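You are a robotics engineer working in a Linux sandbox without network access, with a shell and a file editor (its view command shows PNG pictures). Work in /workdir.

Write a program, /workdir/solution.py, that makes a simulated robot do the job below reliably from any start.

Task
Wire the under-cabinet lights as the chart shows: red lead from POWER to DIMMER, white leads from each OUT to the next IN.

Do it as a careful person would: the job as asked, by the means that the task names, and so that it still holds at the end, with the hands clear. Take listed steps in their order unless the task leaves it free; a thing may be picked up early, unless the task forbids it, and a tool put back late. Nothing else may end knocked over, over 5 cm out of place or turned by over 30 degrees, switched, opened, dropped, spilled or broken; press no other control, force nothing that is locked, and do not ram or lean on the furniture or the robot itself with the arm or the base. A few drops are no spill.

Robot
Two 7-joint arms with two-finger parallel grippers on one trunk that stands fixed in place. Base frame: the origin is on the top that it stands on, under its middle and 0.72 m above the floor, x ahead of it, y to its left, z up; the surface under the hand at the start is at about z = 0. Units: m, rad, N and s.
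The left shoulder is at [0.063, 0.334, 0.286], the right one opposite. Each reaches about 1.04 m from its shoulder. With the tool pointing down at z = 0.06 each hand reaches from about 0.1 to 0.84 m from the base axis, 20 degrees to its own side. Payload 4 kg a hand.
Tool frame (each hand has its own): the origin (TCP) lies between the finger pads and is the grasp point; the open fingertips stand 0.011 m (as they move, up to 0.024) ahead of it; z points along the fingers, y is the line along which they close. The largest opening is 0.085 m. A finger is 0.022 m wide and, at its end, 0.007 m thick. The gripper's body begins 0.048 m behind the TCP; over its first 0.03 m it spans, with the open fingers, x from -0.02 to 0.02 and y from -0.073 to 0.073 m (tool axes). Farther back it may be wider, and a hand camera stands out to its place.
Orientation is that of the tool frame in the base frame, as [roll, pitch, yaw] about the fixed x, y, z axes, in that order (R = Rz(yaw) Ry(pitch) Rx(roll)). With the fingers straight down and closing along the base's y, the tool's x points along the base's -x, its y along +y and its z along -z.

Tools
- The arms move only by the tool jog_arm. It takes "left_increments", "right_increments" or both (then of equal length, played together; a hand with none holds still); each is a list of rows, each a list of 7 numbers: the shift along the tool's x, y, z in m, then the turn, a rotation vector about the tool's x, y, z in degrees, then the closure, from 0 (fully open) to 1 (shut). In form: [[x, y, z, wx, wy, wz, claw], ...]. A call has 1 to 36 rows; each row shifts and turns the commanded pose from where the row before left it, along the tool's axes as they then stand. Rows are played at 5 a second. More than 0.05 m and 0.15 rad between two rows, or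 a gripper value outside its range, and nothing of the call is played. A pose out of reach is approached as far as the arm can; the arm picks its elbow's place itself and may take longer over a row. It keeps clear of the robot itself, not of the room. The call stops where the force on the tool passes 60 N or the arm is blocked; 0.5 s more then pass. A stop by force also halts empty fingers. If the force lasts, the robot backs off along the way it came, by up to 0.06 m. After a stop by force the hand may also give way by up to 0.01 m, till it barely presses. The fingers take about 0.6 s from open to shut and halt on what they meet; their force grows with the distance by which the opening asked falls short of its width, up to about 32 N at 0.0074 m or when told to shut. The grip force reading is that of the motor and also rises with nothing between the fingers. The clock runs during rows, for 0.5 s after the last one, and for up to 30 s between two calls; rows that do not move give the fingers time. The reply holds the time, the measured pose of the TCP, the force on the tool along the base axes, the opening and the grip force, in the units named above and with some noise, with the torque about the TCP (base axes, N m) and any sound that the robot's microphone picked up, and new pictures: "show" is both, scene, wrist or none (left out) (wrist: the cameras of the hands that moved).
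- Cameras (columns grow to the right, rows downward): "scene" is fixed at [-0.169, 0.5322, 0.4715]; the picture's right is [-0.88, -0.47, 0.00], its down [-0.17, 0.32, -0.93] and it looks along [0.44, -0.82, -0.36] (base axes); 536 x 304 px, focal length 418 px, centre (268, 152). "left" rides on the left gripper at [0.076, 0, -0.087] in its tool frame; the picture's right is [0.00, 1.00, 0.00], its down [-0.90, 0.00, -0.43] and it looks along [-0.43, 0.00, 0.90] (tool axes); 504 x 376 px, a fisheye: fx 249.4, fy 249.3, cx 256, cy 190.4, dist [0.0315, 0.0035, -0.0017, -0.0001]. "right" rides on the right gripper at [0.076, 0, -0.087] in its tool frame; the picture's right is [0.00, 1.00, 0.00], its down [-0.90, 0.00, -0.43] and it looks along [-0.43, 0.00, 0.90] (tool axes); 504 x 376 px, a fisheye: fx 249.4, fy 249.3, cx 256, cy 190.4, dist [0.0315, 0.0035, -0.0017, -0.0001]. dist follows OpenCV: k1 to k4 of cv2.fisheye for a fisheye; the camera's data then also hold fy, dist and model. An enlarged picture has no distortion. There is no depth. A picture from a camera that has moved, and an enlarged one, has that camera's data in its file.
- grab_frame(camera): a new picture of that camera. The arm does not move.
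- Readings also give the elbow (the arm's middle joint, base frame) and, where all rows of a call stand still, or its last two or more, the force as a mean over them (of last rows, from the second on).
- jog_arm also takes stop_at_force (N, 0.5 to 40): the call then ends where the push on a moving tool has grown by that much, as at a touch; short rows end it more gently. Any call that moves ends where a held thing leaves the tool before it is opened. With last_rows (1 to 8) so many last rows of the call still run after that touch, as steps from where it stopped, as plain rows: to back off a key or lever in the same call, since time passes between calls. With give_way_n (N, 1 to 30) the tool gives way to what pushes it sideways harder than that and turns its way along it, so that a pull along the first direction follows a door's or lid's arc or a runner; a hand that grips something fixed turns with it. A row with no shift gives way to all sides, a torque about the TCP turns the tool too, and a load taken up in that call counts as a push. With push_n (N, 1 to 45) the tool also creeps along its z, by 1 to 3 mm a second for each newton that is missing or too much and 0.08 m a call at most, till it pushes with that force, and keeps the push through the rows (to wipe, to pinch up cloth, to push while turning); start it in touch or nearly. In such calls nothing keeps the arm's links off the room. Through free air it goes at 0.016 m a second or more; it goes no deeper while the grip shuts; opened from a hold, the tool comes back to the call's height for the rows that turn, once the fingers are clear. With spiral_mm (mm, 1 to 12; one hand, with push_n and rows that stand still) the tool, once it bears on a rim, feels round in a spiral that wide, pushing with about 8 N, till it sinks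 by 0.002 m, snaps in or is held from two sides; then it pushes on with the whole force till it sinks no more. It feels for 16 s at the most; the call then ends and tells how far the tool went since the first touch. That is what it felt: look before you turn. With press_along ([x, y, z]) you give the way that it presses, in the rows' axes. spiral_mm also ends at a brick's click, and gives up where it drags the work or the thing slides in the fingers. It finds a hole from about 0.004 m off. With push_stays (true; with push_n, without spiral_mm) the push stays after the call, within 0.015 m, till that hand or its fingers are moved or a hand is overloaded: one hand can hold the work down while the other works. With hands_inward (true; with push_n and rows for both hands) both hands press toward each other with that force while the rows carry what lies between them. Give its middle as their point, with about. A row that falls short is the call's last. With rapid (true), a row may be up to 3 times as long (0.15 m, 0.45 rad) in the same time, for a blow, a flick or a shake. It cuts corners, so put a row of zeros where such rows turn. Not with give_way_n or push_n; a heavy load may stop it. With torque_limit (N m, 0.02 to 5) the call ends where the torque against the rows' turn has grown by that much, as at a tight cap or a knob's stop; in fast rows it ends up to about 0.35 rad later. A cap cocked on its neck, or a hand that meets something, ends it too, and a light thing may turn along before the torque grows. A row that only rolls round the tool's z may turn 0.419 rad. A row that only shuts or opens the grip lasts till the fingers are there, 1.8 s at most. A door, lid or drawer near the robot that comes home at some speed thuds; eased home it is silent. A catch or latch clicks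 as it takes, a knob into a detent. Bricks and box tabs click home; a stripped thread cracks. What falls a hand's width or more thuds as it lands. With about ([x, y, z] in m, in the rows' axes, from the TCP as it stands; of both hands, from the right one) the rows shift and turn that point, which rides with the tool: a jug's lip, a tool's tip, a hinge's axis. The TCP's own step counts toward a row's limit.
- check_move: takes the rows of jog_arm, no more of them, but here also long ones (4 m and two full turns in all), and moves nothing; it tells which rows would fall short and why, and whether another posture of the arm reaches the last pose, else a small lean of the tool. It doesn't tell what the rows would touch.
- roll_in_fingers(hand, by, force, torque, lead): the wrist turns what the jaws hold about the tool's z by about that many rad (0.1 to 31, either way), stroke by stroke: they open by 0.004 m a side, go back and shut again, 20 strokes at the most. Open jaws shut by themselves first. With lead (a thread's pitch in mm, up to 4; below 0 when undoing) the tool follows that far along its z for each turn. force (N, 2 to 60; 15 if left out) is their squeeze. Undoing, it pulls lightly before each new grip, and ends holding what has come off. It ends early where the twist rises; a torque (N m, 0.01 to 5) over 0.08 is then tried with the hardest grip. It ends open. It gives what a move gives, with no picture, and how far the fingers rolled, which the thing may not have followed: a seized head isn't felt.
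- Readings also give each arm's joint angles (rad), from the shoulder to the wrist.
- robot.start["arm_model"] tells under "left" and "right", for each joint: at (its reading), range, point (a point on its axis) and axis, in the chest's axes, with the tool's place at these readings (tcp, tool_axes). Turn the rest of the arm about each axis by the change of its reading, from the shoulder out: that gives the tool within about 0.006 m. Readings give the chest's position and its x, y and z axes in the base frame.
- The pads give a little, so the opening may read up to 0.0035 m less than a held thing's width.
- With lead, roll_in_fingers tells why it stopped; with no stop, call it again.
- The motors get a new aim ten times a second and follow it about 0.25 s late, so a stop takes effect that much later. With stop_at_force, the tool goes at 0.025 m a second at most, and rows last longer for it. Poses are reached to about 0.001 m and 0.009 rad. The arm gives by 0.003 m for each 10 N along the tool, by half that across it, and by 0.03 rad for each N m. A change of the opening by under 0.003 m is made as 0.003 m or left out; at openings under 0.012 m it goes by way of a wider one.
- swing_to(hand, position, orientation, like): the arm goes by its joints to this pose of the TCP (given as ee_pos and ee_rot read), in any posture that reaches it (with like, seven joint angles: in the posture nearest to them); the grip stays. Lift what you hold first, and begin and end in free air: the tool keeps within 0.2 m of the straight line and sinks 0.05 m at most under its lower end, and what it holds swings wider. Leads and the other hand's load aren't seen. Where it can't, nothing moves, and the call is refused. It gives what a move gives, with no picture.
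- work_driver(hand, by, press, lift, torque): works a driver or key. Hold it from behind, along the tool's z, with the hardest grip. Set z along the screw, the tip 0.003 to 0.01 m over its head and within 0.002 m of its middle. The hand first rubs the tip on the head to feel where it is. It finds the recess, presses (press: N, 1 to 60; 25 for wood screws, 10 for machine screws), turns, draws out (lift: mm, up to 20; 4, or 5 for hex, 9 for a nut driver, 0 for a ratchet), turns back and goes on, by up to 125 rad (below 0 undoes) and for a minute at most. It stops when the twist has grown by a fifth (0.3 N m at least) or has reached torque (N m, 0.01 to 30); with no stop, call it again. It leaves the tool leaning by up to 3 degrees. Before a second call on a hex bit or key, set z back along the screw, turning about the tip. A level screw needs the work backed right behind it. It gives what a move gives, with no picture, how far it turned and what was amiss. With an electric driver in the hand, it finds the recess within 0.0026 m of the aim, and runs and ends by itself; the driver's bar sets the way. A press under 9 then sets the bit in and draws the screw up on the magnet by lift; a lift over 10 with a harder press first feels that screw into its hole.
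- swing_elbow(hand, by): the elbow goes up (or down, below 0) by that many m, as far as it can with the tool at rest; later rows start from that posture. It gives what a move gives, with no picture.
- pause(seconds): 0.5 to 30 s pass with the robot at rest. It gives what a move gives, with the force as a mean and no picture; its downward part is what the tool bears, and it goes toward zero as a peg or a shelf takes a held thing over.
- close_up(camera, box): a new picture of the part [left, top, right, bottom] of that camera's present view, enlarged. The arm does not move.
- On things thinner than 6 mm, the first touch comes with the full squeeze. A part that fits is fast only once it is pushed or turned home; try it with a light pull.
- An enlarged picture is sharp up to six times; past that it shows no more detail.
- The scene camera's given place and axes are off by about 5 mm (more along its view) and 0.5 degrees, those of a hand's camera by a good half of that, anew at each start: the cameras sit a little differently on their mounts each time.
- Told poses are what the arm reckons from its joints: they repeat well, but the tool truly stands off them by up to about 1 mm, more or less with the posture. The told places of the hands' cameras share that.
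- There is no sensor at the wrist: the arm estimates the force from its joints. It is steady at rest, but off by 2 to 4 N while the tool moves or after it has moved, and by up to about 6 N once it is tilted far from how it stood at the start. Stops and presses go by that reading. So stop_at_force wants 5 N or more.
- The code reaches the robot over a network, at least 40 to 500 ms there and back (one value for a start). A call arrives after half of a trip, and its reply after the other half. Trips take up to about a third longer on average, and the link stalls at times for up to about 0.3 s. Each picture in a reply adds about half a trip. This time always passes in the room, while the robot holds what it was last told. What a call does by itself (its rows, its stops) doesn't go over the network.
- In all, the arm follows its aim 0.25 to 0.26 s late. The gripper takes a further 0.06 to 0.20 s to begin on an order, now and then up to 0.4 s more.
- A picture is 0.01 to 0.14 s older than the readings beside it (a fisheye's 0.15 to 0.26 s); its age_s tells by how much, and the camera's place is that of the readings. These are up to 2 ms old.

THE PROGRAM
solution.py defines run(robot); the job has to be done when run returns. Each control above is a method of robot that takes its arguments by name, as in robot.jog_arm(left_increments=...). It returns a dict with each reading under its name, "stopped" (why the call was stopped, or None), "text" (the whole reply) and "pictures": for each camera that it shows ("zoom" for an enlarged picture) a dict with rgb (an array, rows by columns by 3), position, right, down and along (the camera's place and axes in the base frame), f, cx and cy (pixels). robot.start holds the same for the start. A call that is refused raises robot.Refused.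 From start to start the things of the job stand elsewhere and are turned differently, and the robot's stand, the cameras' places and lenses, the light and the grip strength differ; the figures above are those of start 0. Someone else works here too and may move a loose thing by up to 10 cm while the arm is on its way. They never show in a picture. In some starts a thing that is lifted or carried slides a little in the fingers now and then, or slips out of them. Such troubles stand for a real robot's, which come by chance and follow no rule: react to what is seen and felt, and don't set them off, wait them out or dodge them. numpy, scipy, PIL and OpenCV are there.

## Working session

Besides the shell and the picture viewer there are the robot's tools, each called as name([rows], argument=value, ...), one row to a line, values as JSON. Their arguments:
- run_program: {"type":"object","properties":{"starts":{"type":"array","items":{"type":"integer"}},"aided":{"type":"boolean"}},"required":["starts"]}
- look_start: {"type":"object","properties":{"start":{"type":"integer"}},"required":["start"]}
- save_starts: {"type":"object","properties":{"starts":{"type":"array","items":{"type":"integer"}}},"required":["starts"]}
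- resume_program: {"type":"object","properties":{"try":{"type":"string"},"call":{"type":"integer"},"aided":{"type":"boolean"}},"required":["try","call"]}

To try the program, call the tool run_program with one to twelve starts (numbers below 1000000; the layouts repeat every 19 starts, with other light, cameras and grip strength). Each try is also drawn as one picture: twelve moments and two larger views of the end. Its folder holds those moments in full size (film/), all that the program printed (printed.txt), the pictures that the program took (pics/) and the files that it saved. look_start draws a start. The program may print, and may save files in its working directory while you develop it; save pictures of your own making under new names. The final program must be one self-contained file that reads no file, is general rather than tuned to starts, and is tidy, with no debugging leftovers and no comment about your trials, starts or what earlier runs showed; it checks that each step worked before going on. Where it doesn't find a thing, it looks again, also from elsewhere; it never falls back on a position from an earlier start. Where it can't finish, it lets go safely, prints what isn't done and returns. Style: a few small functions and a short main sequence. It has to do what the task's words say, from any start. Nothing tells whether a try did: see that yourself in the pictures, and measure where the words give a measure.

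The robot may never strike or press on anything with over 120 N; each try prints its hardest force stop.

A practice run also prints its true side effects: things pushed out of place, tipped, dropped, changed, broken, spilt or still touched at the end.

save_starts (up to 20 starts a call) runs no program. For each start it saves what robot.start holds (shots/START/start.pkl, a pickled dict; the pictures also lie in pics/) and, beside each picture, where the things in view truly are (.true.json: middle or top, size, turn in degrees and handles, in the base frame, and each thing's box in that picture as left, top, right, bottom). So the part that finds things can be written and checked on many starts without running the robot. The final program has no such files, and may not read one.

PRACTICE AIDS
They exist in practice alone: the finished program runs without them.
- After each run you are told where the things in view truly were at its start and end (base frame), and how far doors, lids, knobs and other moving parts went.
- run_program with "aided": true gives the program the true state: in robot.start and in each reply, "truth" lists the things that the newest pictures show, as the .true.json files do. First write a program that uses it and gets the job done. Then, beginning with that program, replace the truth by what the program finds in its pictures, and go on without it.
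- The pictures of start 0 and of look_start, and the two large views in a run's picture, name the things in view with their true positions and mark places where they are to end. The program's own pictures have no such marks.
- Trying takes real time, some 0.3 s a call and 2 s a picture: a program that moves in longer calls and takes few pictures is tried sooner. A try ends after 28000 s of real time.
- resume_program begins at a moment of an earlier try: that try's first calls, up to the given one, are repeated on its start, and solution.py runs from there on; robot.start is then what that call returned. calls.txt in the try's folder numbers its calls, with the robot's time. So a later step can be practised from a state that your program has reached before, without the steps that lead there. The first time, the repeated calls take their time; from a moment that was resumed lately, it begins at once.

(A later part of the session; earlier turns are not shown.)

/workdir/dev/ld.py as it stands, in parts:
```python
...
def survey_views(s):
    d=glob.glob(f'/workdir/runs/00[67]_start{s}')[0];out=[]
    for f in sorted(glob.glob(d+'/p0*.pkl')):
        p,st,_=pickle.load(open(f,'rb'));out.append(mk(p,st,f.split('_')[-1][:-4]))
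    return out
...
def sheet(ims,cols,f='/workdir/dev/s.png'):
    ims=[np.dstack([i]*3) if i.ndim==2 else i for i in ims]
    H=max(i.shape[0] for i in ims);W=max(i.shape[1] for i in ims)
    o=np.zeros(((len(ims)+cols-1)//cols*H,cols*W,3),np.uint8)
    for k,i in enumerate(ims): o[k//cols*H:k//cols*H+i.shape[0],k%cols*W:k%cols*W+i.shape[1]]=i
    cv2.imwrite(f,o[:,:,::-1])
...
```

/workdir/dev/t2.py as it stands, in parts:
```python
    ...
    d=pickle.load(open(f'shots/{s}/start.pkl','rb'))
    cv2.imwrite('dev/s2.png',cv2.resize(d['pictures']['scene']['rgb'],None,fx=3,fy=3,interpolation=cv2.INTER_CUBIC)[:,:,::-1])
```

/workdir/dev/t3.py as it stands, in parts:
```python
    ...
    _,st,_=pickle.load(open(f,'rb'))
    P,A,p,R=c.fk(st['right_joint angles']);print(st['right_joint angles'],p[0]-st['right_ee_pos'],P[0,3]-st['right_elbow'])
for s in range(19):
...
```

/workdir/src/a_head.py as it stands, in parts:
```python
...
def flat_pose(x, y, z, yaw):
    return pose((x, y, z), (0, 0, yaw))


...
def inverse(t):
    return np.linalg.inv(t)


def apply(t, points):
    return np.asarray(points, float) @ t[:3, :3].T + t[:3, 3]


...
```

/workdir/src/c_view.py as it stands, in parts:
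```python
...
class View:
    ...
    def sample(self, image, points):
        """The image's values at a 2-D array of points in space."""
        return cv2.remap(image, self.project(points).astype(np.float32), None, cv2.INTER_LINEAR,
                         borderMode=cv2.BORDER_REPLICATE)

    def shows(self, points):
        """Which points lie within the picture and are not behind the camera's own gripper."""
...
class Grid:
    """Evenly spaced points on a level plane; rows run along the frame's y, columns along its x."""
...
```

```bash
cd /workdir && cat dev/ld.py dev/all0.py dev/kin.py dev/sheet.py dev/t5.py; cat solution.py
```

```text
import glob,pickle,sys,os
src=''.join(open(f).read() for f in sorted(glob.glob('/workdir/src/*.py')))
exec(compile(src,'src','exec'))
np.set_printoptions(precision=4,suppress=True,linewidth=170)
def toolof(st,h):
    T=np.eye(4);T[:3,:3]=Rotation.from_euler('xyz',st[h+'_ee_rot']).as_matrix();T[:3,3]=st[h+'_ee_pos'];return T
def mk(p,st,h,corr=np.eye(4)):
    v=View(p,toolof(st,h),st[h+'_width'],corr);v.hand=h
    if not hasattr(v,'white') and v.fisheye is not None: v.white,v.red=tinted(v)
    return v
def survey_views(s):
    d=glob.glob(f'/workdir/runs/00[67]_start{s}')[0];out=[]
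    for f in sorted(glob.glob(d+'/p0*.pkl')):
        p,st,_=pickle.load(open(f,'rb'));out.append(mk(p,st,f.split('_')[-1][:-4]))
    return out
def draw(v,P,col=(0,255,0),im=None,k=1):
    if im is None: im=cv2.resize(v.rgb.astype(np.uint8),None,fx=k,fy=k,interpolation=cv2.INTER_CUBIC)
    for u in v.project(np.asarray(P)):
        u=(u+0.5)*k-0.5
        if 0<=u[0]<im.shape[1]-1 and 0<=u[1]<im.shape[0]-1: im[int(round(u[1])),int(round(u[0]))]=col
    return im
def sheet(ims,cols,f='/workdir/dev/s.png'):
    ims=[np.dstack([i]*3) if i.ndim==2 else i for i in ims]
    H=max(i.shape[0] for i in ims);W=max(i.shape[1] for i in ims)
    o=np.zeros(((len(ims)+cols-1)//cols*H,cols*W,3),np.uint8)
    for k,i in enumerate(ims): o[k//cols*H:k//cols*H+i.shape[0],k%cols*W:k%cols*W+i.shape[1]]=i
    cv2.imwrite(f,o[:,:,::-1])
def truth0(s):
    import json;T={}
    for c in ['scene','left','right']:
        for t in json.load(open(f'/workdir/shots/{s}/pics/000_{c}.true.json'))['things']: T[(t['name'],tuple(t['centre']))]=t
    return list(T.values())
import numpy as np, cv2, pickle, time
from scipy.spatial.transform import Rotation as Rot

def pose(st,h):
    return np.array(st[h+'_ee_pos'],float), Rot.from_euler('xyz',st[h+'_ee_rot']).as_matrix()
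def down(yaw,tilt=0.0):
    """tool -x points along yaw; tilt>0 leans the fingers toward -x"""
    R=Rot.from_euler('z',yaw).as_matrix()@np.diag([-1.,1,-1])
    return R@Rot.from_euler('y',-tilt).as_matrix()
def rows_to(p0,R0,p1,R1,claw,step=0.045,astep=0.14):
    rv=Rot.from_matrix(R0.T@R1).as_rotvec()
    n=max(1,int(np.ceil(max(np.linalg.norm(p1-p0)/step,np.linalg.norm(rv)/astep))))
    rows=[];R=R0
    for i in range(n):
        rows.append([*(R.T@((p1-p0)/n)),*np.degrees(rv/n),claw]);R=R@Rot.from_rotvec(rv/n).as_matrix()
    return [[float(v) for v in r] for r in rows]
class B:
    def __init__(s,robot):
        s.r=robot;s.st=robot.start;s.claw={'left':0.,'right':0.};s.n=0
    def move(s,h,p,R=None,claw=None,step=0.045,**kw):
        p0,R0=pose(s.st,h)
        if claw is not None:s.claw[h]=claw
        rows=rows_to(p0,R0,np.array(p,float),R0 if R is None else R,s.claw[h],step)
        for i in range(0,len(rows),36):
            s.st=s.r.jog_arm(**{h+'_increments':rows[i:i+36]},**kw)
        q,_=pose(s.st,h)
        print('move',h,np.round(p,4),'->',q,s.st['stopped'],s.st[h+'_wrist_force'],s.st[h+'_width'],'t',s.st['t'])
        return s.st
    def pic(s,h,box=None,name=None):
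        r=s.r.grab_frame(camera=h) if box is None else s.r.close_up(camera=h,box=box)
        p=r['pictures'][h if box is None else 'zoom']
        s.n+=1
        pickle.dump((p,{k:v for k,v in s.st.items() if k!='pictures'},r.get('truth')),open(f'p{s.n:03d}_{name or h}.pkl','wb'))
        return p
import numpy as np
from scipy.spatial.transform import Rotation as Rot
def skew(a): return np.array([[0,-a[2],a[1]],[a[2],0,-a[0]],[-a[1],a[0],0]])
class Chain:
    def __init__(s,start,h):
        m=start['arm_model'][h];C=np.array(start['chest axes']).T;o=np.array(start['chest position'])
        s.at=np.array(m['at']);s.lo,s.hi=np.array(m['range']).T
        s.pt=np.array(m['point'])@C.T+o;s.ax=np.array(m['axis'])@C.T;s.ax/=np.linalg.norm(s.ax,axis=1)[:,None]
        s.tcp=C@np.array(m['tcp'])+o;s.R=Rot.from_matrix(C@np.array(m['tool_axes']).T).as_matrix()
        s.K=np.array([skew(a) for a in s.ax]);s.K2=s.K@s.K
    def fk(s,q):
        q=np.atleast_2d(q);n=len(q);d=q-s.at
        Rj=np.eye(3)+np.sin(d)[...,None,None]*s.K+(1-np.cos(d))[...,None,None]*s.K2
        R=np.broadcast_to(np.eye(3),(n,3,3));t=np.zeros((n,3));P=np.empty((n,7,3));A=np.empty((n,7,3))
        for i in range(7):
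            P[:,i]=R@s.pt[i]+t;A[:,i]=R@s.ax[i]
            R=R@Rj[:,i];t=P[:,i]-R@s.pt[i]
        return P,A,R@s.tcp+t,R@s.R
    def ik(s,q,p,R,it=30,margin=0.05):
        q=np.array(np.atleast_2d(q),float)
        for _ in range(it):
            P,A,tp,tR=s.fk(q)
            e=np.concatenate([p-tp,0.3*Rot.from_matrix(R@tR.transpose(0,2,1)).as_rotvec()],1)
            J=np.concatenate([np.cross(A,tp[:,None]-P),0.3*A],2).transpose(0,2,1)
            dq=(J.transpose(0,2,1)@np.linalg.solve(J@J.transpose(0,2,1)+1e-4*np.eye(6),e[...,None]))[...,0]
            dq*=np.minimum(1,0.5/np.maximum(np.abs(dq).max(1),1e-9))[:,None]
            q=np.clip(q+dq,s.lo+margin,s.hi-margin)
        return q,np.linalg.norm(e,axis=1)
import numpy as np, cv2, pickle, json
def project(c,P):
    P=np.asarray(P,float);d=P-c['position']
    x,y,z=d@c['right'],d@c['down'],d@c['along']
    if c.get('model')=='fisheye':
        r=np.hypot(x,y);t=np.arctan2(r,z);k=c['dist']
        s=t*(1+k[0]*t**2+k[1]*t**4+k[2]*t**6+k[3]*t**8)/np.maximum(r,1e-9)
        return np.stack([c['f']*x*s+c['cx'],c['fy']*y*s+c['cy']],-1)
    z=np.maximum(z,1e-4)
    return np.stack([c['f']*x/z+c['cx'],c.get('fy',c['f'])*y/z+c['cy']],-1)
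def rays(c,uv):
    uv=np.asarray(uv,float);x=(uv[...,0]-c['cx'])/c['f'];y=(uv[...,1]-c['cy'])/c.get('fy',c['f']);z=np.ones_like(x)
    if c.get('model')=='fisheye':
        r=np.maximum(np.hypot(x,y),1e-9);t=r.copy();k=c['dist']
        for _ in range(8): t=r/(1+k[0]*t**2+k[1]*t**4+k[2]*t**6+k[3]*t**8)
        x,y,z=x/r*np.sin(t),y/r*np.sin(t),np.cos(t)
    d=x[...,None]*c['right']+y[...,None]*c['down']+z[...,None]*c['along']
    return d/np.linalg.norm(d,axis=-1,keepdims=True)
def onz(c,uv,z):
    d=rays(c,uv);return c['position']+d*((z-c['position'][2])/d[...,2])[...,None]
def ortho(c,o,ex,ey,w,h,res):
    u,v=np.meshgrid(np.arange(int(w/res))*res,np.arange(int(h/res))*res)
    P=np.array(o)+u[...,None]*np.array(ex)+v[...,None]*np.array(ey)
    m=project(c,P).astype(np.float32)
    return cv2.remap(c['rgb'],m[...,0],m[...,1],cv2.INTER_CUBIC)
def loadpic(f):
    c=json.load(open(f[:-4]+'.json'))
    c={k:(np.array(v) if isinstance(v,list) else v) for k,v in c.items()}
    c['rgb']=cv2.imread(f)[:,:,::-1].copy();return c
def tri(cs,uvs):
    A=np.zeros((3,3));b=np.zeros(3)
    for c,uv in zip(cs,uvs):
        d=rays(c,uv);M=np.eye(3)-np.outer(d,d);A+=M;b+=M@c['position']
    return np.linalg.solve(A,b)
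def swing(b,h,p,R,claw=None):
    c=Chain(b.r.start,h);q0=np.array(b.st[h+'_joint angles'])
    rng=np.random.default_rng(0)
    seeds=np.vstack([q0,rng.uniform(c.lo,c.hi,(150,7))*[0.6,0.6,0.3,1,0.3,1,1]])
    seeds[1:,1]=np.abs(seeds[1:,1]);seeds[1:,5]=np.abs(seeds[1:,5])
    q,e=c.ik(seeds,np.array(p,float),R,40,0.15)
    P=c.fk(q)[0]
    cost=np.where(e<1e-3,0,1e3)-10*P[:,3,2]+0.2*np.abs(q-q0).sum(1)+np.abs(q[:,2])*0.5+np.abs(q[:,4])*0.5
    k=np.argmin(cost)
    t=b.st['t']
    b.st=b.r.swing_to(hand=h,position=[float(v) for v in p],orientation=[float(v) for v in Rot.from_matrix(R).as_euler('xyz')],like=[float(v) for v in q[k]])
    print('swing',h,np.round(p,3),'want',q[k].round(3),'got',b.st[h+'_joint angles'],b.st[h+'_ee_pos'],b.st['stopped'],'dt',round(b.st['t']-t,1))
def extra(st):
    ls=[l for l in st['text'].split('\n') if not l.startswith(('left_','right_','chest','t:'))]
    print('   ',ls)
def zoom_at(b,h,P,half=42,name=None):
    p,R=pose(b.st,h);c=dict(b.r.start['pictures'][h]);p0,R0=pose(b.r.start,h);M=R@R0.T
    c['position']=p+M@(c['position']-p0)
    for k in('right','down','along'):c[k]=M@c[k]
    u,v=project(c,np.array(P,float))
    u=np.clip(u,half,504-half);v=np.clip(v,half,376-half)
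    return b.pic(h,[int(u-half),int(v-half),int(u+half),int(v+half)],name)
import numpy as np
from scipy.spatial.transform import Rotation as Rot
def skew(a): return np.array([[0,-a[2],a[1]],[a[2],0,-a[0]],[-a[1],a[0],0]])
class Chain:
    def __init__(s,start,h):
        m=start['arm_model'][h];C=np.array(start['chest axes']).T;o=np.array(start['chest position'])
        s.at=np.array(m['at']);s.lo,s.hi=np.array(m['range']).T
        s.pt=np.array(m['point'])@C.T+o;s.ax=np.array(m['axis'])@C.T;s.ax/=np.linalg.norm(s.ax,axis=1)[:,None]
        s.tcp=C@np.array(m['tcp'])+o;s.R=Rot.from_matrix(C@np.array(m['tool_axes']).T).as_matrix()
        s.K=np.array([skew(a) for a in s.ax]);s.K2=s.K@s.K
    def fk(s,q):
        q=np.atleast_2d(q);n=len(q);d=q-s.at
        Rj=np.eye(3)+np.sin(d)[...,None,None]*s.K+(1-np.cos(d))[...,None,None]*s.K2
        R=np.broadcast_to(np.eye(3),(n,3,3));t=np.zeros((n,3));P=np.empty((n,7,3));A=np.empty((n,7,3))
        for i in range(7):
            P[:,i]=R@s.pt[i]+t;A[:,i]=R@s.ax[i]
            R=R@Rj[:,i];t=P[:,i]-R@s.pt[i]
        return P,A,R@s.tcp+t,R@s.R
    def ik(s,q,p,R,it=30,margin=0.05):
        q=np.array(np.atleast_2d(q),float)
        for _ in range(it):
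            P,A,tp,tR=s.fk(q)
            e=np.concatenate([p-tp,0.3*Rot.from_matrix(R@tR.transpose(0,2,1)).as_rotvec()],1)
            J=np.concatenate([np.cross(A,tp[:,None]-P),0.3*A],2).transpose(0,2,1)
            dq=(J.transpose(0,2,1)@np.linalg.solve(J@J.transpose(0,2,1)+1e-4*np.eye(6),e[...,None]))[...,0]
            dq*=np.minimum(1,0.5/np.maximum(np.abs(dq).max(1),1e-9))[:,None]
            q=np.clip(q+dq,s.lo+margin,s.hi-margin)
        return q,np.linalg.norm(e,axis=1)
import sys,cv2,numpy as np
out=sys.argv[1];cols=int(sys.argv[2]);fs=sys.argv[3:]
ims=[cv2.imread(f) for f in fs]
H=max(i.shape[0] for i in ims);W=max(i.shape[1] for i in ims)
rows=(len(ims)+cols-1)//cols
o=np.zeros((rows*H,cols*W,3),np.uint8)
for k,(i,f) in enumerate(zip(ims,fs)):
    y,x=k//cols*H,k%cols*W
    o[y:y+i.shape[0],x:x+i.shape[1]]=i
    cv2.putText(o,f.split('/')[-1][:-4],(x+5,y+H-8),0,0.5,(0,255,255),1)
cv2.imwrite(out,o)
exec(open('/workdir/dev/ld.py').read())
import time
rails={};ims=[]
for s in range(19):
    vs=survey_views(s);t=time.time();T,sc=find_rail(vs);t=time.time()-t
    fits=[fit_outline(v,v.rgb[...,2].copy(),MODULE_PARTS,T,[.01,.01,.003,.005,.005,.02],(0.012,0.006,0.003,0.002),0.006) for v in vs]
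    k=np.argmax([f[1][0,0]*f[2] for f in fits]);F=fits[k][0];rails[s]=flat_pose(*F[:2,3],0,heading(F))
    S=apply(rails[s],[[u,0,0] for u in(-.113,-.027,.027,.108,.162,.243,.297,.378)])
    print(s,round(sc,2),round(t,1),T[:2,3],F[:3,3],np.degrees(heading(F)).round(1),[round(float(f[2]),2) for f in fits],'trunk',length(S[:,:2]).min().round(3),'rbase',length(S[:,:2]-[.06,-.33]).min().round(3),'far',S[:,0].max().round(2))
    if s in(6,):
        for v,f in list(zip(vs,fits))[2:]:
            ims.append(draw(v,apply(f[0],outline(MODULE_PARTS,apply(inverse(f[0]),v.eye),0.004)[0])))
            ims.append((np.dstack([v.white+v.red,v.white,v.white]).clip(0,1)*255).astype(np.uint8))
pickle.dump(rails,open('dev/rails.pkl','wb'));sheet(ims,4)
ims=[]
for s in (6,0):
  for v in survey_views(s)[2:]:
    g=Grid(flat_pose(0.3,0.1,0,-np.pi/2)@pose((0,0,0),(np.pi,0,0)),(0,0),(0.65,0.4),0.0008,0)
    im=v.sample(v.rgb,g.points).astype(np.uint8)
    def px(p): return (int((0.1-p[1])/0.0008),int((0.3-p[0])/0.0008))
    cv2.circle(im,px((0.06,-0.33)),int(0.046/0.0008),(0,255,0));cv2.circle(im,px((0,0)),int(0.05/0.0008),(0,255,0))
    for p in apply(rails[s],[[u,0,0] for u in(-.113,-.027,.027,.108,.162,.243,.297,.378)]): cv2.circle(im,px(p),3,(255,0,255),-1)
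    ims.append(im)
sheet(ims,2)
import numpy as np, cv2, pickle, time
from scipy.spatial.transform import Rotation as Rot

def pose(st,h):
    return np.array(st[h+'_ee_pos'],float), Rot.from_euler('xyz',st[h+'_ee_rot']).as_matrix()
def down(yaw,tilt=0.0):
    """tool -x points along yaw; tilt>0 leans the fingers toward -x"""
    R=Rot.from_euler('z',yaw).as_matrix()@np.diag([-1.,1,-1])
    return R@Rot.from_euler('y',-tilt).as_matrix()
def rows_to(p0,R0,p1,R1,claw,step=0.045,astep=0.14):
    rv=Rot.from_matrix(R0.T@R1).as_rotvec()
    n=max(1,int(np.ceil(max(np.linalg.norm(p1-p0)/step,np.linalg.norm(rv)/astep))))
    rows=[];R=R0
    for i in range(n):
        rows.append([*(R.T@((p1-p0)/n)),*np.degrees(rv/n),claw]);R=R@Rot.from_rotvec(rv/n).as_matrix()
    return [[float(v) for v in r] for r in rows]
class B:
    def __init__(s,robot):
        s.r=robot;s.st=robot.start;s.claw={'left':0.,'right':0.};s.n=0
    def move(s,h,p,R=None,claw=None,step=0.045,**kw):
        p0,R0=pose(s.st,h)
        if claw is not None:s.claw[h]=claw
        rows=rows_to(p0,R0,np.array(p,float),R0 if R is None else R,s.claw[h],step)
        for i in range(0,len(rows),36):
            s.st=s.r.jog_arm(**{h+'_increments':rows[i:i+36]},**kw)
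        q,_=pose(s.st,h)
        print('move',h,np.round(p,4),'->',q,s.st['stopped'],s.st[h+'_wrist_force'],s.st[h+'_width'],'t',s.st['t'])
        return s.st
    def pic(s,h,box=None,name=None):
        r=s.r.grab_frame(camera=h) if box is None else s.r.close_up(camera=h,box=box)
        p=r['pictures'][h if box is None else 'zoom']
        s.n+=1
        pickle.dump((p,{k:v for k,v in s.st.items() if k!='pictures'},r.get('truth')),open(f'p{s.n:03d}_{name or h}.pkl','wb'))
        return p
import numpy as np
from scipy.spatial.transform import Rotation as Rot
def skew(a): return np.array([[0,-a[2],a[1]],[a[2],0,-a[0]],[-a[1],a[0],0]])
class Chain:
    def __init__(s,start,h):
        m=start['arm_model'][h];C=np.array(start['chest axes']).T;o=np.array(start['chest position'])
        s.at=np.array(m['at']);s.lo,s.hi=np.array(m['range']).T
        s.pt=np.array(m['point'])@C.T+o;s.ax=np.array(m['axis'])@C.T;s.ax/=np.linalg.norm(s.ax,axis=1)[:,None]
        s.tcp=C@np.array(m['tcp'])+o;s.R=Rot.from_matrix(C@np.array(m['tool_axes']).T).as_matrix()
        s.K=np.array([skew(a) for a in s.ax]);s.K2=s.K@s.K
    def fk(s,q):
        q=np.atleast_2d(q);n=len(q);d=q-s.at
        Rj=np.eye(3)+np.sin(d)[...,None,None]*s.K+(1-np.cos(d))[...,None,None]*s.K2
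        R=np.broadcast_to(np.eye(3),(n,3,3));t=np.zeros((n,3));P=np.empty((n,7,3));A=np.empty((n,7,3))
        for i in range(7):
            P[:,i]=R@s.pt[i]+t;A[:,i]=R@s.ax[i]
            R=R@Rj[:,i];t=P[:,i]-R@s.pt[i]
        return P,A,R@s.tcp+t,R@s.R
    def ik(s,q,p,R,it=30,margin=0.05):
        q=np.array(np.atleast_2d(q),float)
        for _ in range(it):
            P,A,tp,tR=s.fk(q)
            e=np.concatenate([p-tp,0.3*Rot.from_matrix(R@tR.transpose(0,2,1)).as_rotvec()],1)
            J=np.concatenate([np.cross(A,tp[:,None]-P),0.3*A],2).transpose(0,2,1)
            dq=(J.transpose(0,2,1)@np.linalg.solve(J@J.transpose(0,2,1)+1e-4*np.eye(6),e[...,None]))[...,0]
            dq*=np.minimum(1,0.5/np.maximum(np.abs(dq).max(1),1e-9))[:,None]
            q=np.clip(q+dq,s.lo+margin,s.hi-margin)
        return q,np.linalg.norm(e,axis=1)
import numpy as np, cv2, pickle, json
def project(c,P):
    P=np.asarray(P,float);d=P-c['position']
    x,y,z=d@c['right'],d@c['down'],d@c['along']
    if c.get('model')=='fisheye':
        r=np.hypot(x,y);t=np.arctan2(r,z);k=c['dist']
        s=t*(1+k[0]*t**2+k[1]*t**4+k[2]*t**6+k[3]*t**8)/np.maximum(r,1e-9)
        return np.stack([c['f']*x*s+c['cx'],c['fy']*y*s+c['cy']],-1)
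    z=np.maximum(z,1e-4)
    return np.stack([c['f']*x/z+c['cx'],c.get('fy',c['f'])*y/z+c['cy']],-1)
def rays(c,uv):
    uv=np.asarray(uv,float);x=(uv[...,0]-c['cx'])/c['f'];y=(uv[...,1]-c['cy'])/c.get('fy',c['f']);z=np.ones_like(x)
    if c.get('model')=='fisheye':
        r=np.maximum(np.hypot(x,y),1e-9);t=r.copy();k=c['dist']
        for _ in range(8): t=r/(1+k[0]*t**2+k[1]*t**4+k[2]*t**6+k[3]*t**8)
        x,y,z=x/r*np.sin(t),y/r*np.sin(t),np.cos(t)
    d=x[...,None]*c['right']+y[...,None]*c['down']+z[...,None]*c['along']
    return d/np.linalg.norm(d,axis=-1,keepdims=True)
def onz(c,uv,z):
    d=rays(c,uv);return c['position']+d*((z-c['position'][2])/d[...,2])[...,None]
def ortho(c,o,ex,ey,w,h,res):
    u,v=np.meshgrid(np.arange(int(w/res))*res,np.arange(int(h/res))*res)
    P=np.array(o)+u[...,None]*np.array(ex)+v[...,None]*np.array(ey)
    m=project(c,P).astype(np.float32)
    return cv2.remap(c['rgb'],m[...,0],m[...,1],cv2.INTER_CUBIC)
def loadpic(f):
    c=json.load(open(f[:-4]+'.json'))
    c={k:(np.array(v) if isinstance(v,list) else v) for k,v in c.items()}
    c['rgb']=cv2.imread(f)[:,:,::-1].copy();return c
def tri(cs,uvs):
    A=np.zeros((3,3));b=np.zeros(3)
    for c,uv in zip(cs,uvs):
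        d=rays(c,uv);M=np.eye(3)-np.outer(d,d);A+=M;b+=M@c['position']
    return np.linalg.solve(A,b)
def swing(b,h,p,R,claw=None):
    c=Chain(b.r.start,h);q0=np.array(b.st[h+'_joint angles'])
    rng=np.random.default_rng(0)
    seeds=np.vstack([q0,rng.uniform(c.lo,c.hi,(150,7))*[0.6,0.6,0.3,1,0.3,1,1]])
    seeds[1:,1]=np.abs(seeds[1:,1]);seeds[1:,5]=np.abs(seeds[1:,5])
    q,e=c.ik(seeds,np.array(p,float),R,40,0.15)
    P=c.fk(q)[0]
    cost=np.where(e<1e-3,0,1e3)-10*P[:,3,2]+0.2*np.abs(q-q0).sum(1)+np.abs(q[:,2])*0.5+np.abs(q[:,4])*0.5
    k=np.argmin(cost)
    t=b.st['t']
    b.st=b.r.swing_to(hand=h,position=[float(v) for v in p],orientation=[float(v) for v in Rot.from_matrix(R).as_euler('xyz')],like=[float(v) for v in q[k]])
    print('swing',h,np.round(p,3),'want',q[k].round(3),'got',b.st[h+'_joint angles'],b.st[h+'_ee_pos'],b.st['stopped'],'dt',round(b.st['t']-t,1))
def extra(st):
    ls=[l for l in st['text'].split('\n') if not l.startswith(('left_','right_','chest','t:'))]
    print('   ',ls)
def zoom_at(b,h,P,half=42,name=None):
    p,R=pose(b.st,h);c=dict(b.r.start['pictures'][h]);p0,R0=pose(b.r.start,h);M=R@R0.T
    c['position']=p+M@(c['position']-p0)
    for k in('right','down','along'):c[k]=M@c[k]
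    u,v=project(c,np.array(P,float))
    u=np.clip(u,half,504-half);v=np.clip(v,half,376-half)
    return b.pic(h,[int(u-half),int(v-half),int(u+half),int(v+half)],name)
import re
def probe(b,h,p,R,d):
    p0,R0=pose(b.st,h);rv=Rot.from_matrix(R0.T@R).as_rotvec()
    hi=np.array([p[0],p[1],p0[2]])
    rows=[[*(R0.T@(hi-p0)),*np.degrees(rv),0.85],[*(R.T@(np.array(p)-hi)),0,0,0,0.85],[*(R.T@np.array(d)),0,0,0,0.85]]
    t=b.r.check_move(**{h+'_increments':[[float(v) for v in r] for r in rows]})['text']
    m=re.findall(r'short by ([\d.]+) m and ([\d.]+)',t)
    end=np.array(p)+np.array(d)*(1-float(m[-1][0])/np.linalg.norm(d)) if m else None
    return (None if end is None else end.round(3).tolist()),t[t.find(':')+2:][:150]
def run(robot):
    b=B(robot)
    b.move('left',[0.42,0.1,0.40],claw=0.85)
    b.move('right',[0.40,-0.45,0.40],claw=0.85)
    # left camera looks at the right hand
    R=down(-np.pi/2,1.13)
    swing(b,'left',[0.40,-0.1,0.46],R)
    b.pic('left');zoom_at(b,'left',[0.40,-0.45,0.52],110)
    b.move('right',[0.40,-0.45,0.40],down(np.pi/2*0.98))
    zoom_at(b,'left',[0.40,-0.45,0.52],110)
    b.move('right',[0.40,-0.45,0.40],down(np.pi/2*0.98),claw=0.0);b.move('right',[0.40,-0.45,0.40])
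    zoom_at(b,'left',[0.40,-0.45,0.52],110)
    b.move('right',[0.40,-0.45,0.40],claw=0.85)
    swing(b,'left',[0.38,0.05,0.35],down(-np.pi/2,0))
    swing(b,'right',[0.25,-0.62,0.38],down(0.0))
    swing(b,'left',[0.30,-0.2,0.25],down(0.0))
    for yaw,leans in((0,(0,-15,-30,-45)),(np.pi,(0,15))):
        if yaw: swing(b,'left',[0.30,-0.2,0.25],down(yaw))
        for lean in leans:
            R=down(yaw,np.radians(lean))
            print(yaw,lean,'base ',*probe(b,'left',[0.26,-0.33,0.044],R,[-0.2,0,0]))
            print(yaw,lean,'trunk',*probe(b,'left',[0.26,0.0,0.044],R,[-0.25,0,0]))
    swing(b,'left',[0.30,0.1,0.3],down(np.pi))
    swing(b,'left',[0.30,0.2,0.3],down(-np.pi/2-0.3))
    swing(b,'left',[0.02,0.0+0.0,0.3] if 0 else [0.28,0.2,0.2],down(-2.5,0.8))
    b.pic('left');zoom_at(b,'left',[0,0,0.12],110)
```

```bash
cd /workdir && ls runs/005_start12 runs/005_start12/* | head -70; cat > dev/t8.py <<'E'
exec(open('/workdir/dev/ld.py').read())
ims=[]
for s in (0,6,8,12):
    for v in survey_views(s)[2:]: ims.append(v.rgb.astype(np.uint8))
sheet(ims,4)
E
python dev/t8.py
```

```text
runs/005_start12/calls.txt
runs/005_start12/film.png
runs/005_start12/p001_right.pkl
runs/005_start12/p002_right.pkl
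runs/005_start12/p003_right.pkl
runs/005_start12/p004_right.pkl
runs/005_start12/p005_right.pkl
runs/005_start12/p006_right.pkl
runs/005_start12/p007_right.pkl
runs/005_start12/p008_right.pkl
runs/005_start12/p009_right.pkl
runs/005_start12/printed.txt
runs/005_start12/solution.py

runs/005_start12:
calls.txt
film
film.png
p001_right.pkl
p002_right.pkl
p003_right.pkl
p004_right.pkl
p005_right.pkl
p006_right.pkl
p007_right.pkl
p008_right.pkl
p009_right.pkl
pics
printed.txt
solution.py

runs/005_start12/film:
00_0s.png
01_10s.png
02_10s.png
03_16s.png
04_16s.png
05_22s.png
06_22s.png
07_30s.png
08_30s.png
09_36s.png
10_36s.png
11_38s.png

runs/005_start12/pics:
000_left.json
000_left.png
000_right.json
000_right.png
000_scene.json
000_scene.png
005_right.json
005_right.png
006_zoom.json
006_zoom.png
007_zoom.json
007_zoom.png
009_zoom.json
009_zoom.png
010_zoom.json
010_zoom.png
013_zoom.json
013_zoom.png
015_zoom.json
015_zoom.png
016_right.json
016_right.png
019_zoom.json
019_zoom.png
```

View /workdir/start0/pics/000_scene.png

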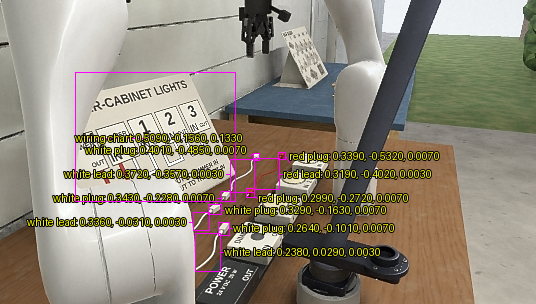

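View /workdir/dev/s.png

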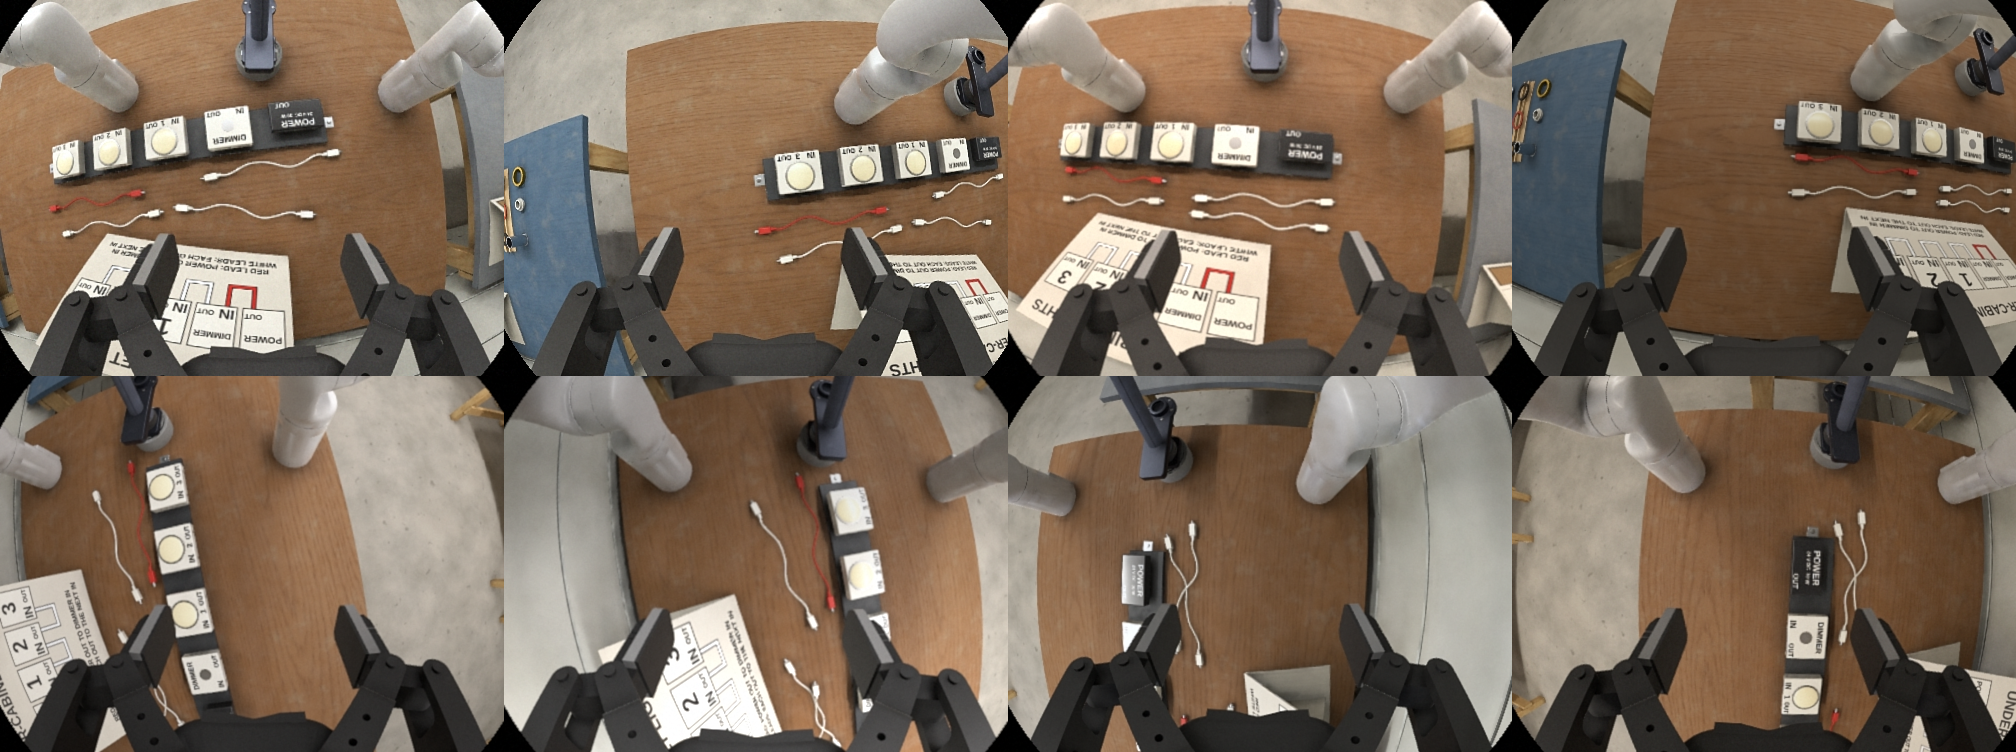

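View /workdir/runs/005_start12/film.png

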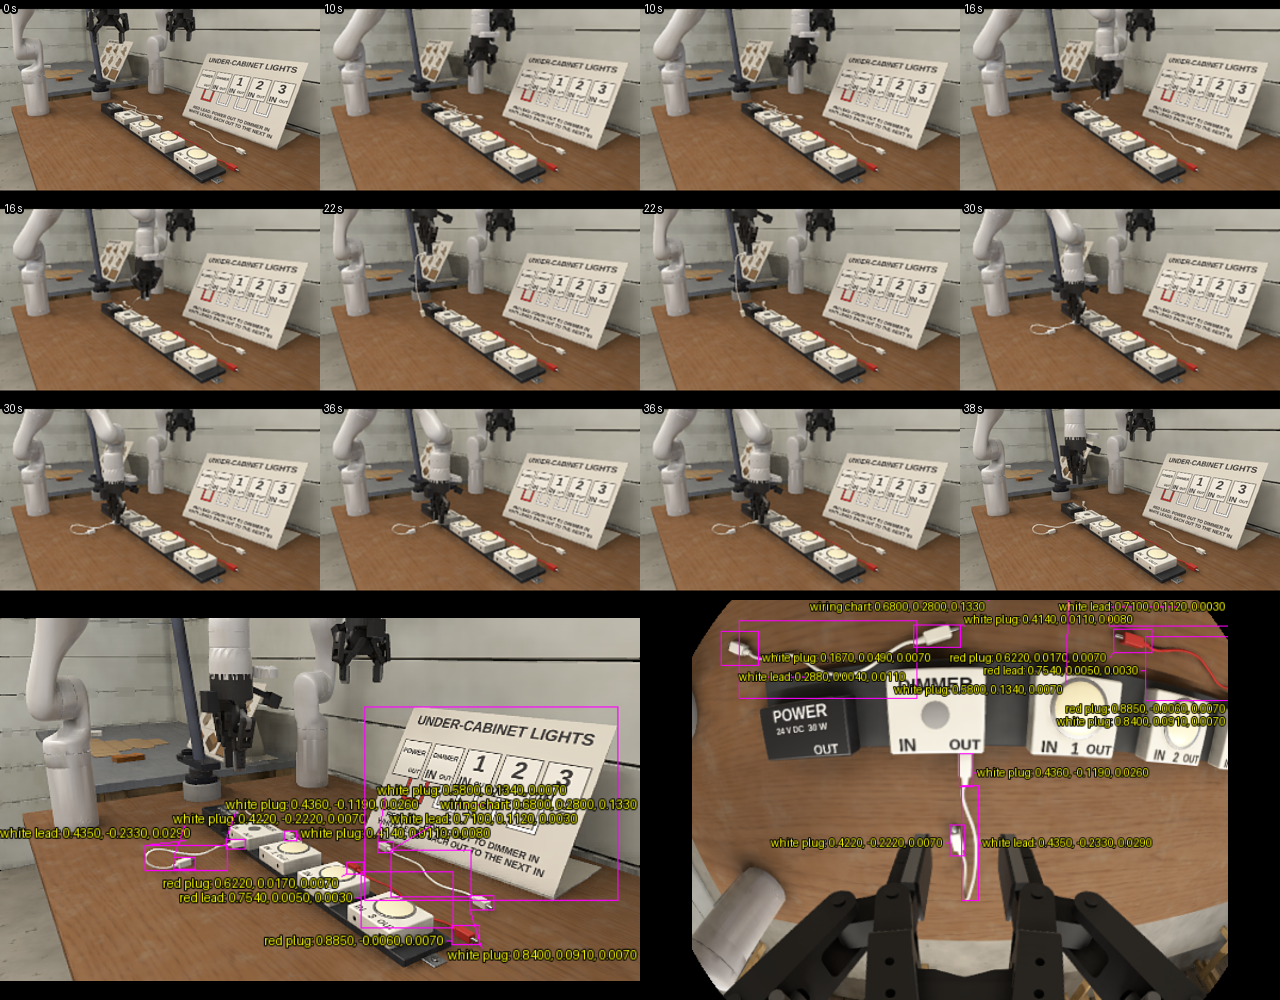

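```bash
cd /workdir && cat > dev/t9.py <<'E'
exec(open('/workdir/dev/ld.py').read())
ims=[]
for k in range(1,10):
    p,st,tr=pickle.load(open(f'runs/005_start12/p00{k}_right.pkl','rb'))
    print(k,p['rgb'].shape,round(p['f']),st['right_ee_pos'],st['right_ee_rot'],st['right_width'],[ (t['name'],t['centre']) for t in (tr or []) if 'plug' in t['name']][:2])
    if p['rgb'].shape[0]==504: ims.append(p['rgb'])
sheet(ims,4)
rails=pickle.load(open('dev/rails.pkl','rb'));rails[8]=flat_pose(.538,.173,0,np.radians(-168.6));pickle.dump(rails,open('dev/rails.pkl','wb'))
ims=[]
for s in range(19):
    T=rails[s];vs=survey_views(s)
    print(s,'trunk',apply(inverse(T),[-.01,0,0])[:2],'R',apply(inverse(T),[.06,-.33,0])[:2],'L',apply(inverse(T),[.06,.33,0])[:2])
    g=Grid(T,(-0.9,-0.6),(1.1,0.9),0.005,0)
    L=np.array([np.where(v.shows(g.points)[...,None],v.sample(v.rgb,g.points),np.nan) for v in vs])
    w=np.nan_to_num(np.log((L[...,0]+8)/(L[...,2]+8)),nan=-9).argmax(0)
    im=np.nan_to_num(np.take_along_axis(L,w[None,...,None],0)[0]).astype(np.uint8)[::-1].copy()
    for v in (0.5,0.6,-0.2,-0.3): im[int((0.9-v)/0.005),::4]=(0,255,0)
    cv2.putText(im,str(s),(5,25),0,0.8,(255,255,0),2);ims.append(im)
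sheet(ims,5,'dev/s2.png')
E
python dev/t9.py
```

```text
1 (376, 504, 3) 249 [0.4468, 0.0702, 0.0266] [-3.142, 0.002, -0.002] 0.0345 []
2 (504, 504, 3) 1428 [0.4468, 0.0702, 0.0266] [-3.142, 0.002, -0.002] 0.0345 []
3 (504, 504, 3) 1424 [0.4469, 0.0701, 0.0254] [-3.142, 0.002, -0.003] 0.0132 []
4 (376, 504, 3) 249 [0.4009, -0.0489, 0.299] [3.142, -0.002, -0.002] 0.0132 []
5 (376, 504, 3) 249 [0.4337, -0.1401, 0.0443] [3.14, -0.002, 1.534] 0.0132 []
6 (504, 504, 3) 1206 [0.4337, -0.1401, 0.0443] [3.14, -0.002, 1.534] 0.0132 []
7 (504, 504, 3) 1186 [0.4348, -0.1277, 0.044] [3.14, -0.002, 1.533] 0.0129 []
8 (504, 504, 3) 1164 [0.4356, -0.1177, 0.0445] [-3.122, 0.058, 1.527] 0.0129 []
9 (376, 504, 3) 249 [0.4356, -0.1174, 0.1953] [-3.142, 0.004, 1.529] 0.0339 []
0 trunk [-0.0838 -0.123 ] R [ 0.2525 -0.0956] L [-0.4022 -0.0115]
1 trunk [-0.0894 -0.162 ] R [ 0.2423 -0.1008] L [-0.4175 -0.0834]
2 trunk [-0.1238 -0.1395] R [ 0.2107 -0.0965] L [-0.4471 -0.043 ]
3 trunk [-0.0498 -0.1673] R [ 0.2875 -0.1624] L [-0.36   -0.0349]
4 trunk [-0.0766 -0.122 ] R [ 0.2262 -0.2707] L [-0.293   0.1368]
5 trunk [0.7116 0.0953] R [0.6441 0.4258] L [ 0.6391 -0.2342]
6 trunk [-0.0438 -0.1669] R [ 0.2804 -0.0733] L [-0.3779 -0.1208]
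7 trunk [-0.1563 -0.1057] R [ 0.1387 -0.2693] L [-0.3596  0.1635]
8 trunk [0.5714 0.0613] R [0.568  0.3986] L [ 0.4375 -0.2484]
9 trunk [-0.1956 -0.117 ] R [ 0.1012 -0.2773] L [-0.4018  0.1501]
10 trunk [0.652  0.0434] R [0.6115 0.3783] L [ 0.553  -0.2791]
11 trunk [-0.0279 -0.1526] R [ 0.3059 -0.1037] L [-0.3528 -0.0617]
12 trunk [-0.4216  0.0836] R [-0.336  -0.2427] L [-0.3674  0.4165]
13 trunk [-0.0684 -0.1579] R [ 0.2687 -0.1445] L [-0.3819 -0.0334]
14 trunk [-0.4496  0.0503] R [-0.3512 -0.2723] L [-0.4086  0.3852]
15 trunk [-0.3497  0.0241] R [-0.2161 -0.2856] L [-0.3461  0.3614]
16 trunk [0.7032 0.0899] R [0.6419 0.4216] L [ 0.6245 -0.2381]
17 trunk [ 0.2391 -0.1818] R [ 0.5426 -0.0345] L [-0.098  -0.1931]
18 trunk [-0.0742 -0.1468] R [ 0.2617 -0.1152] L [-0.3939 -0.0393]
```

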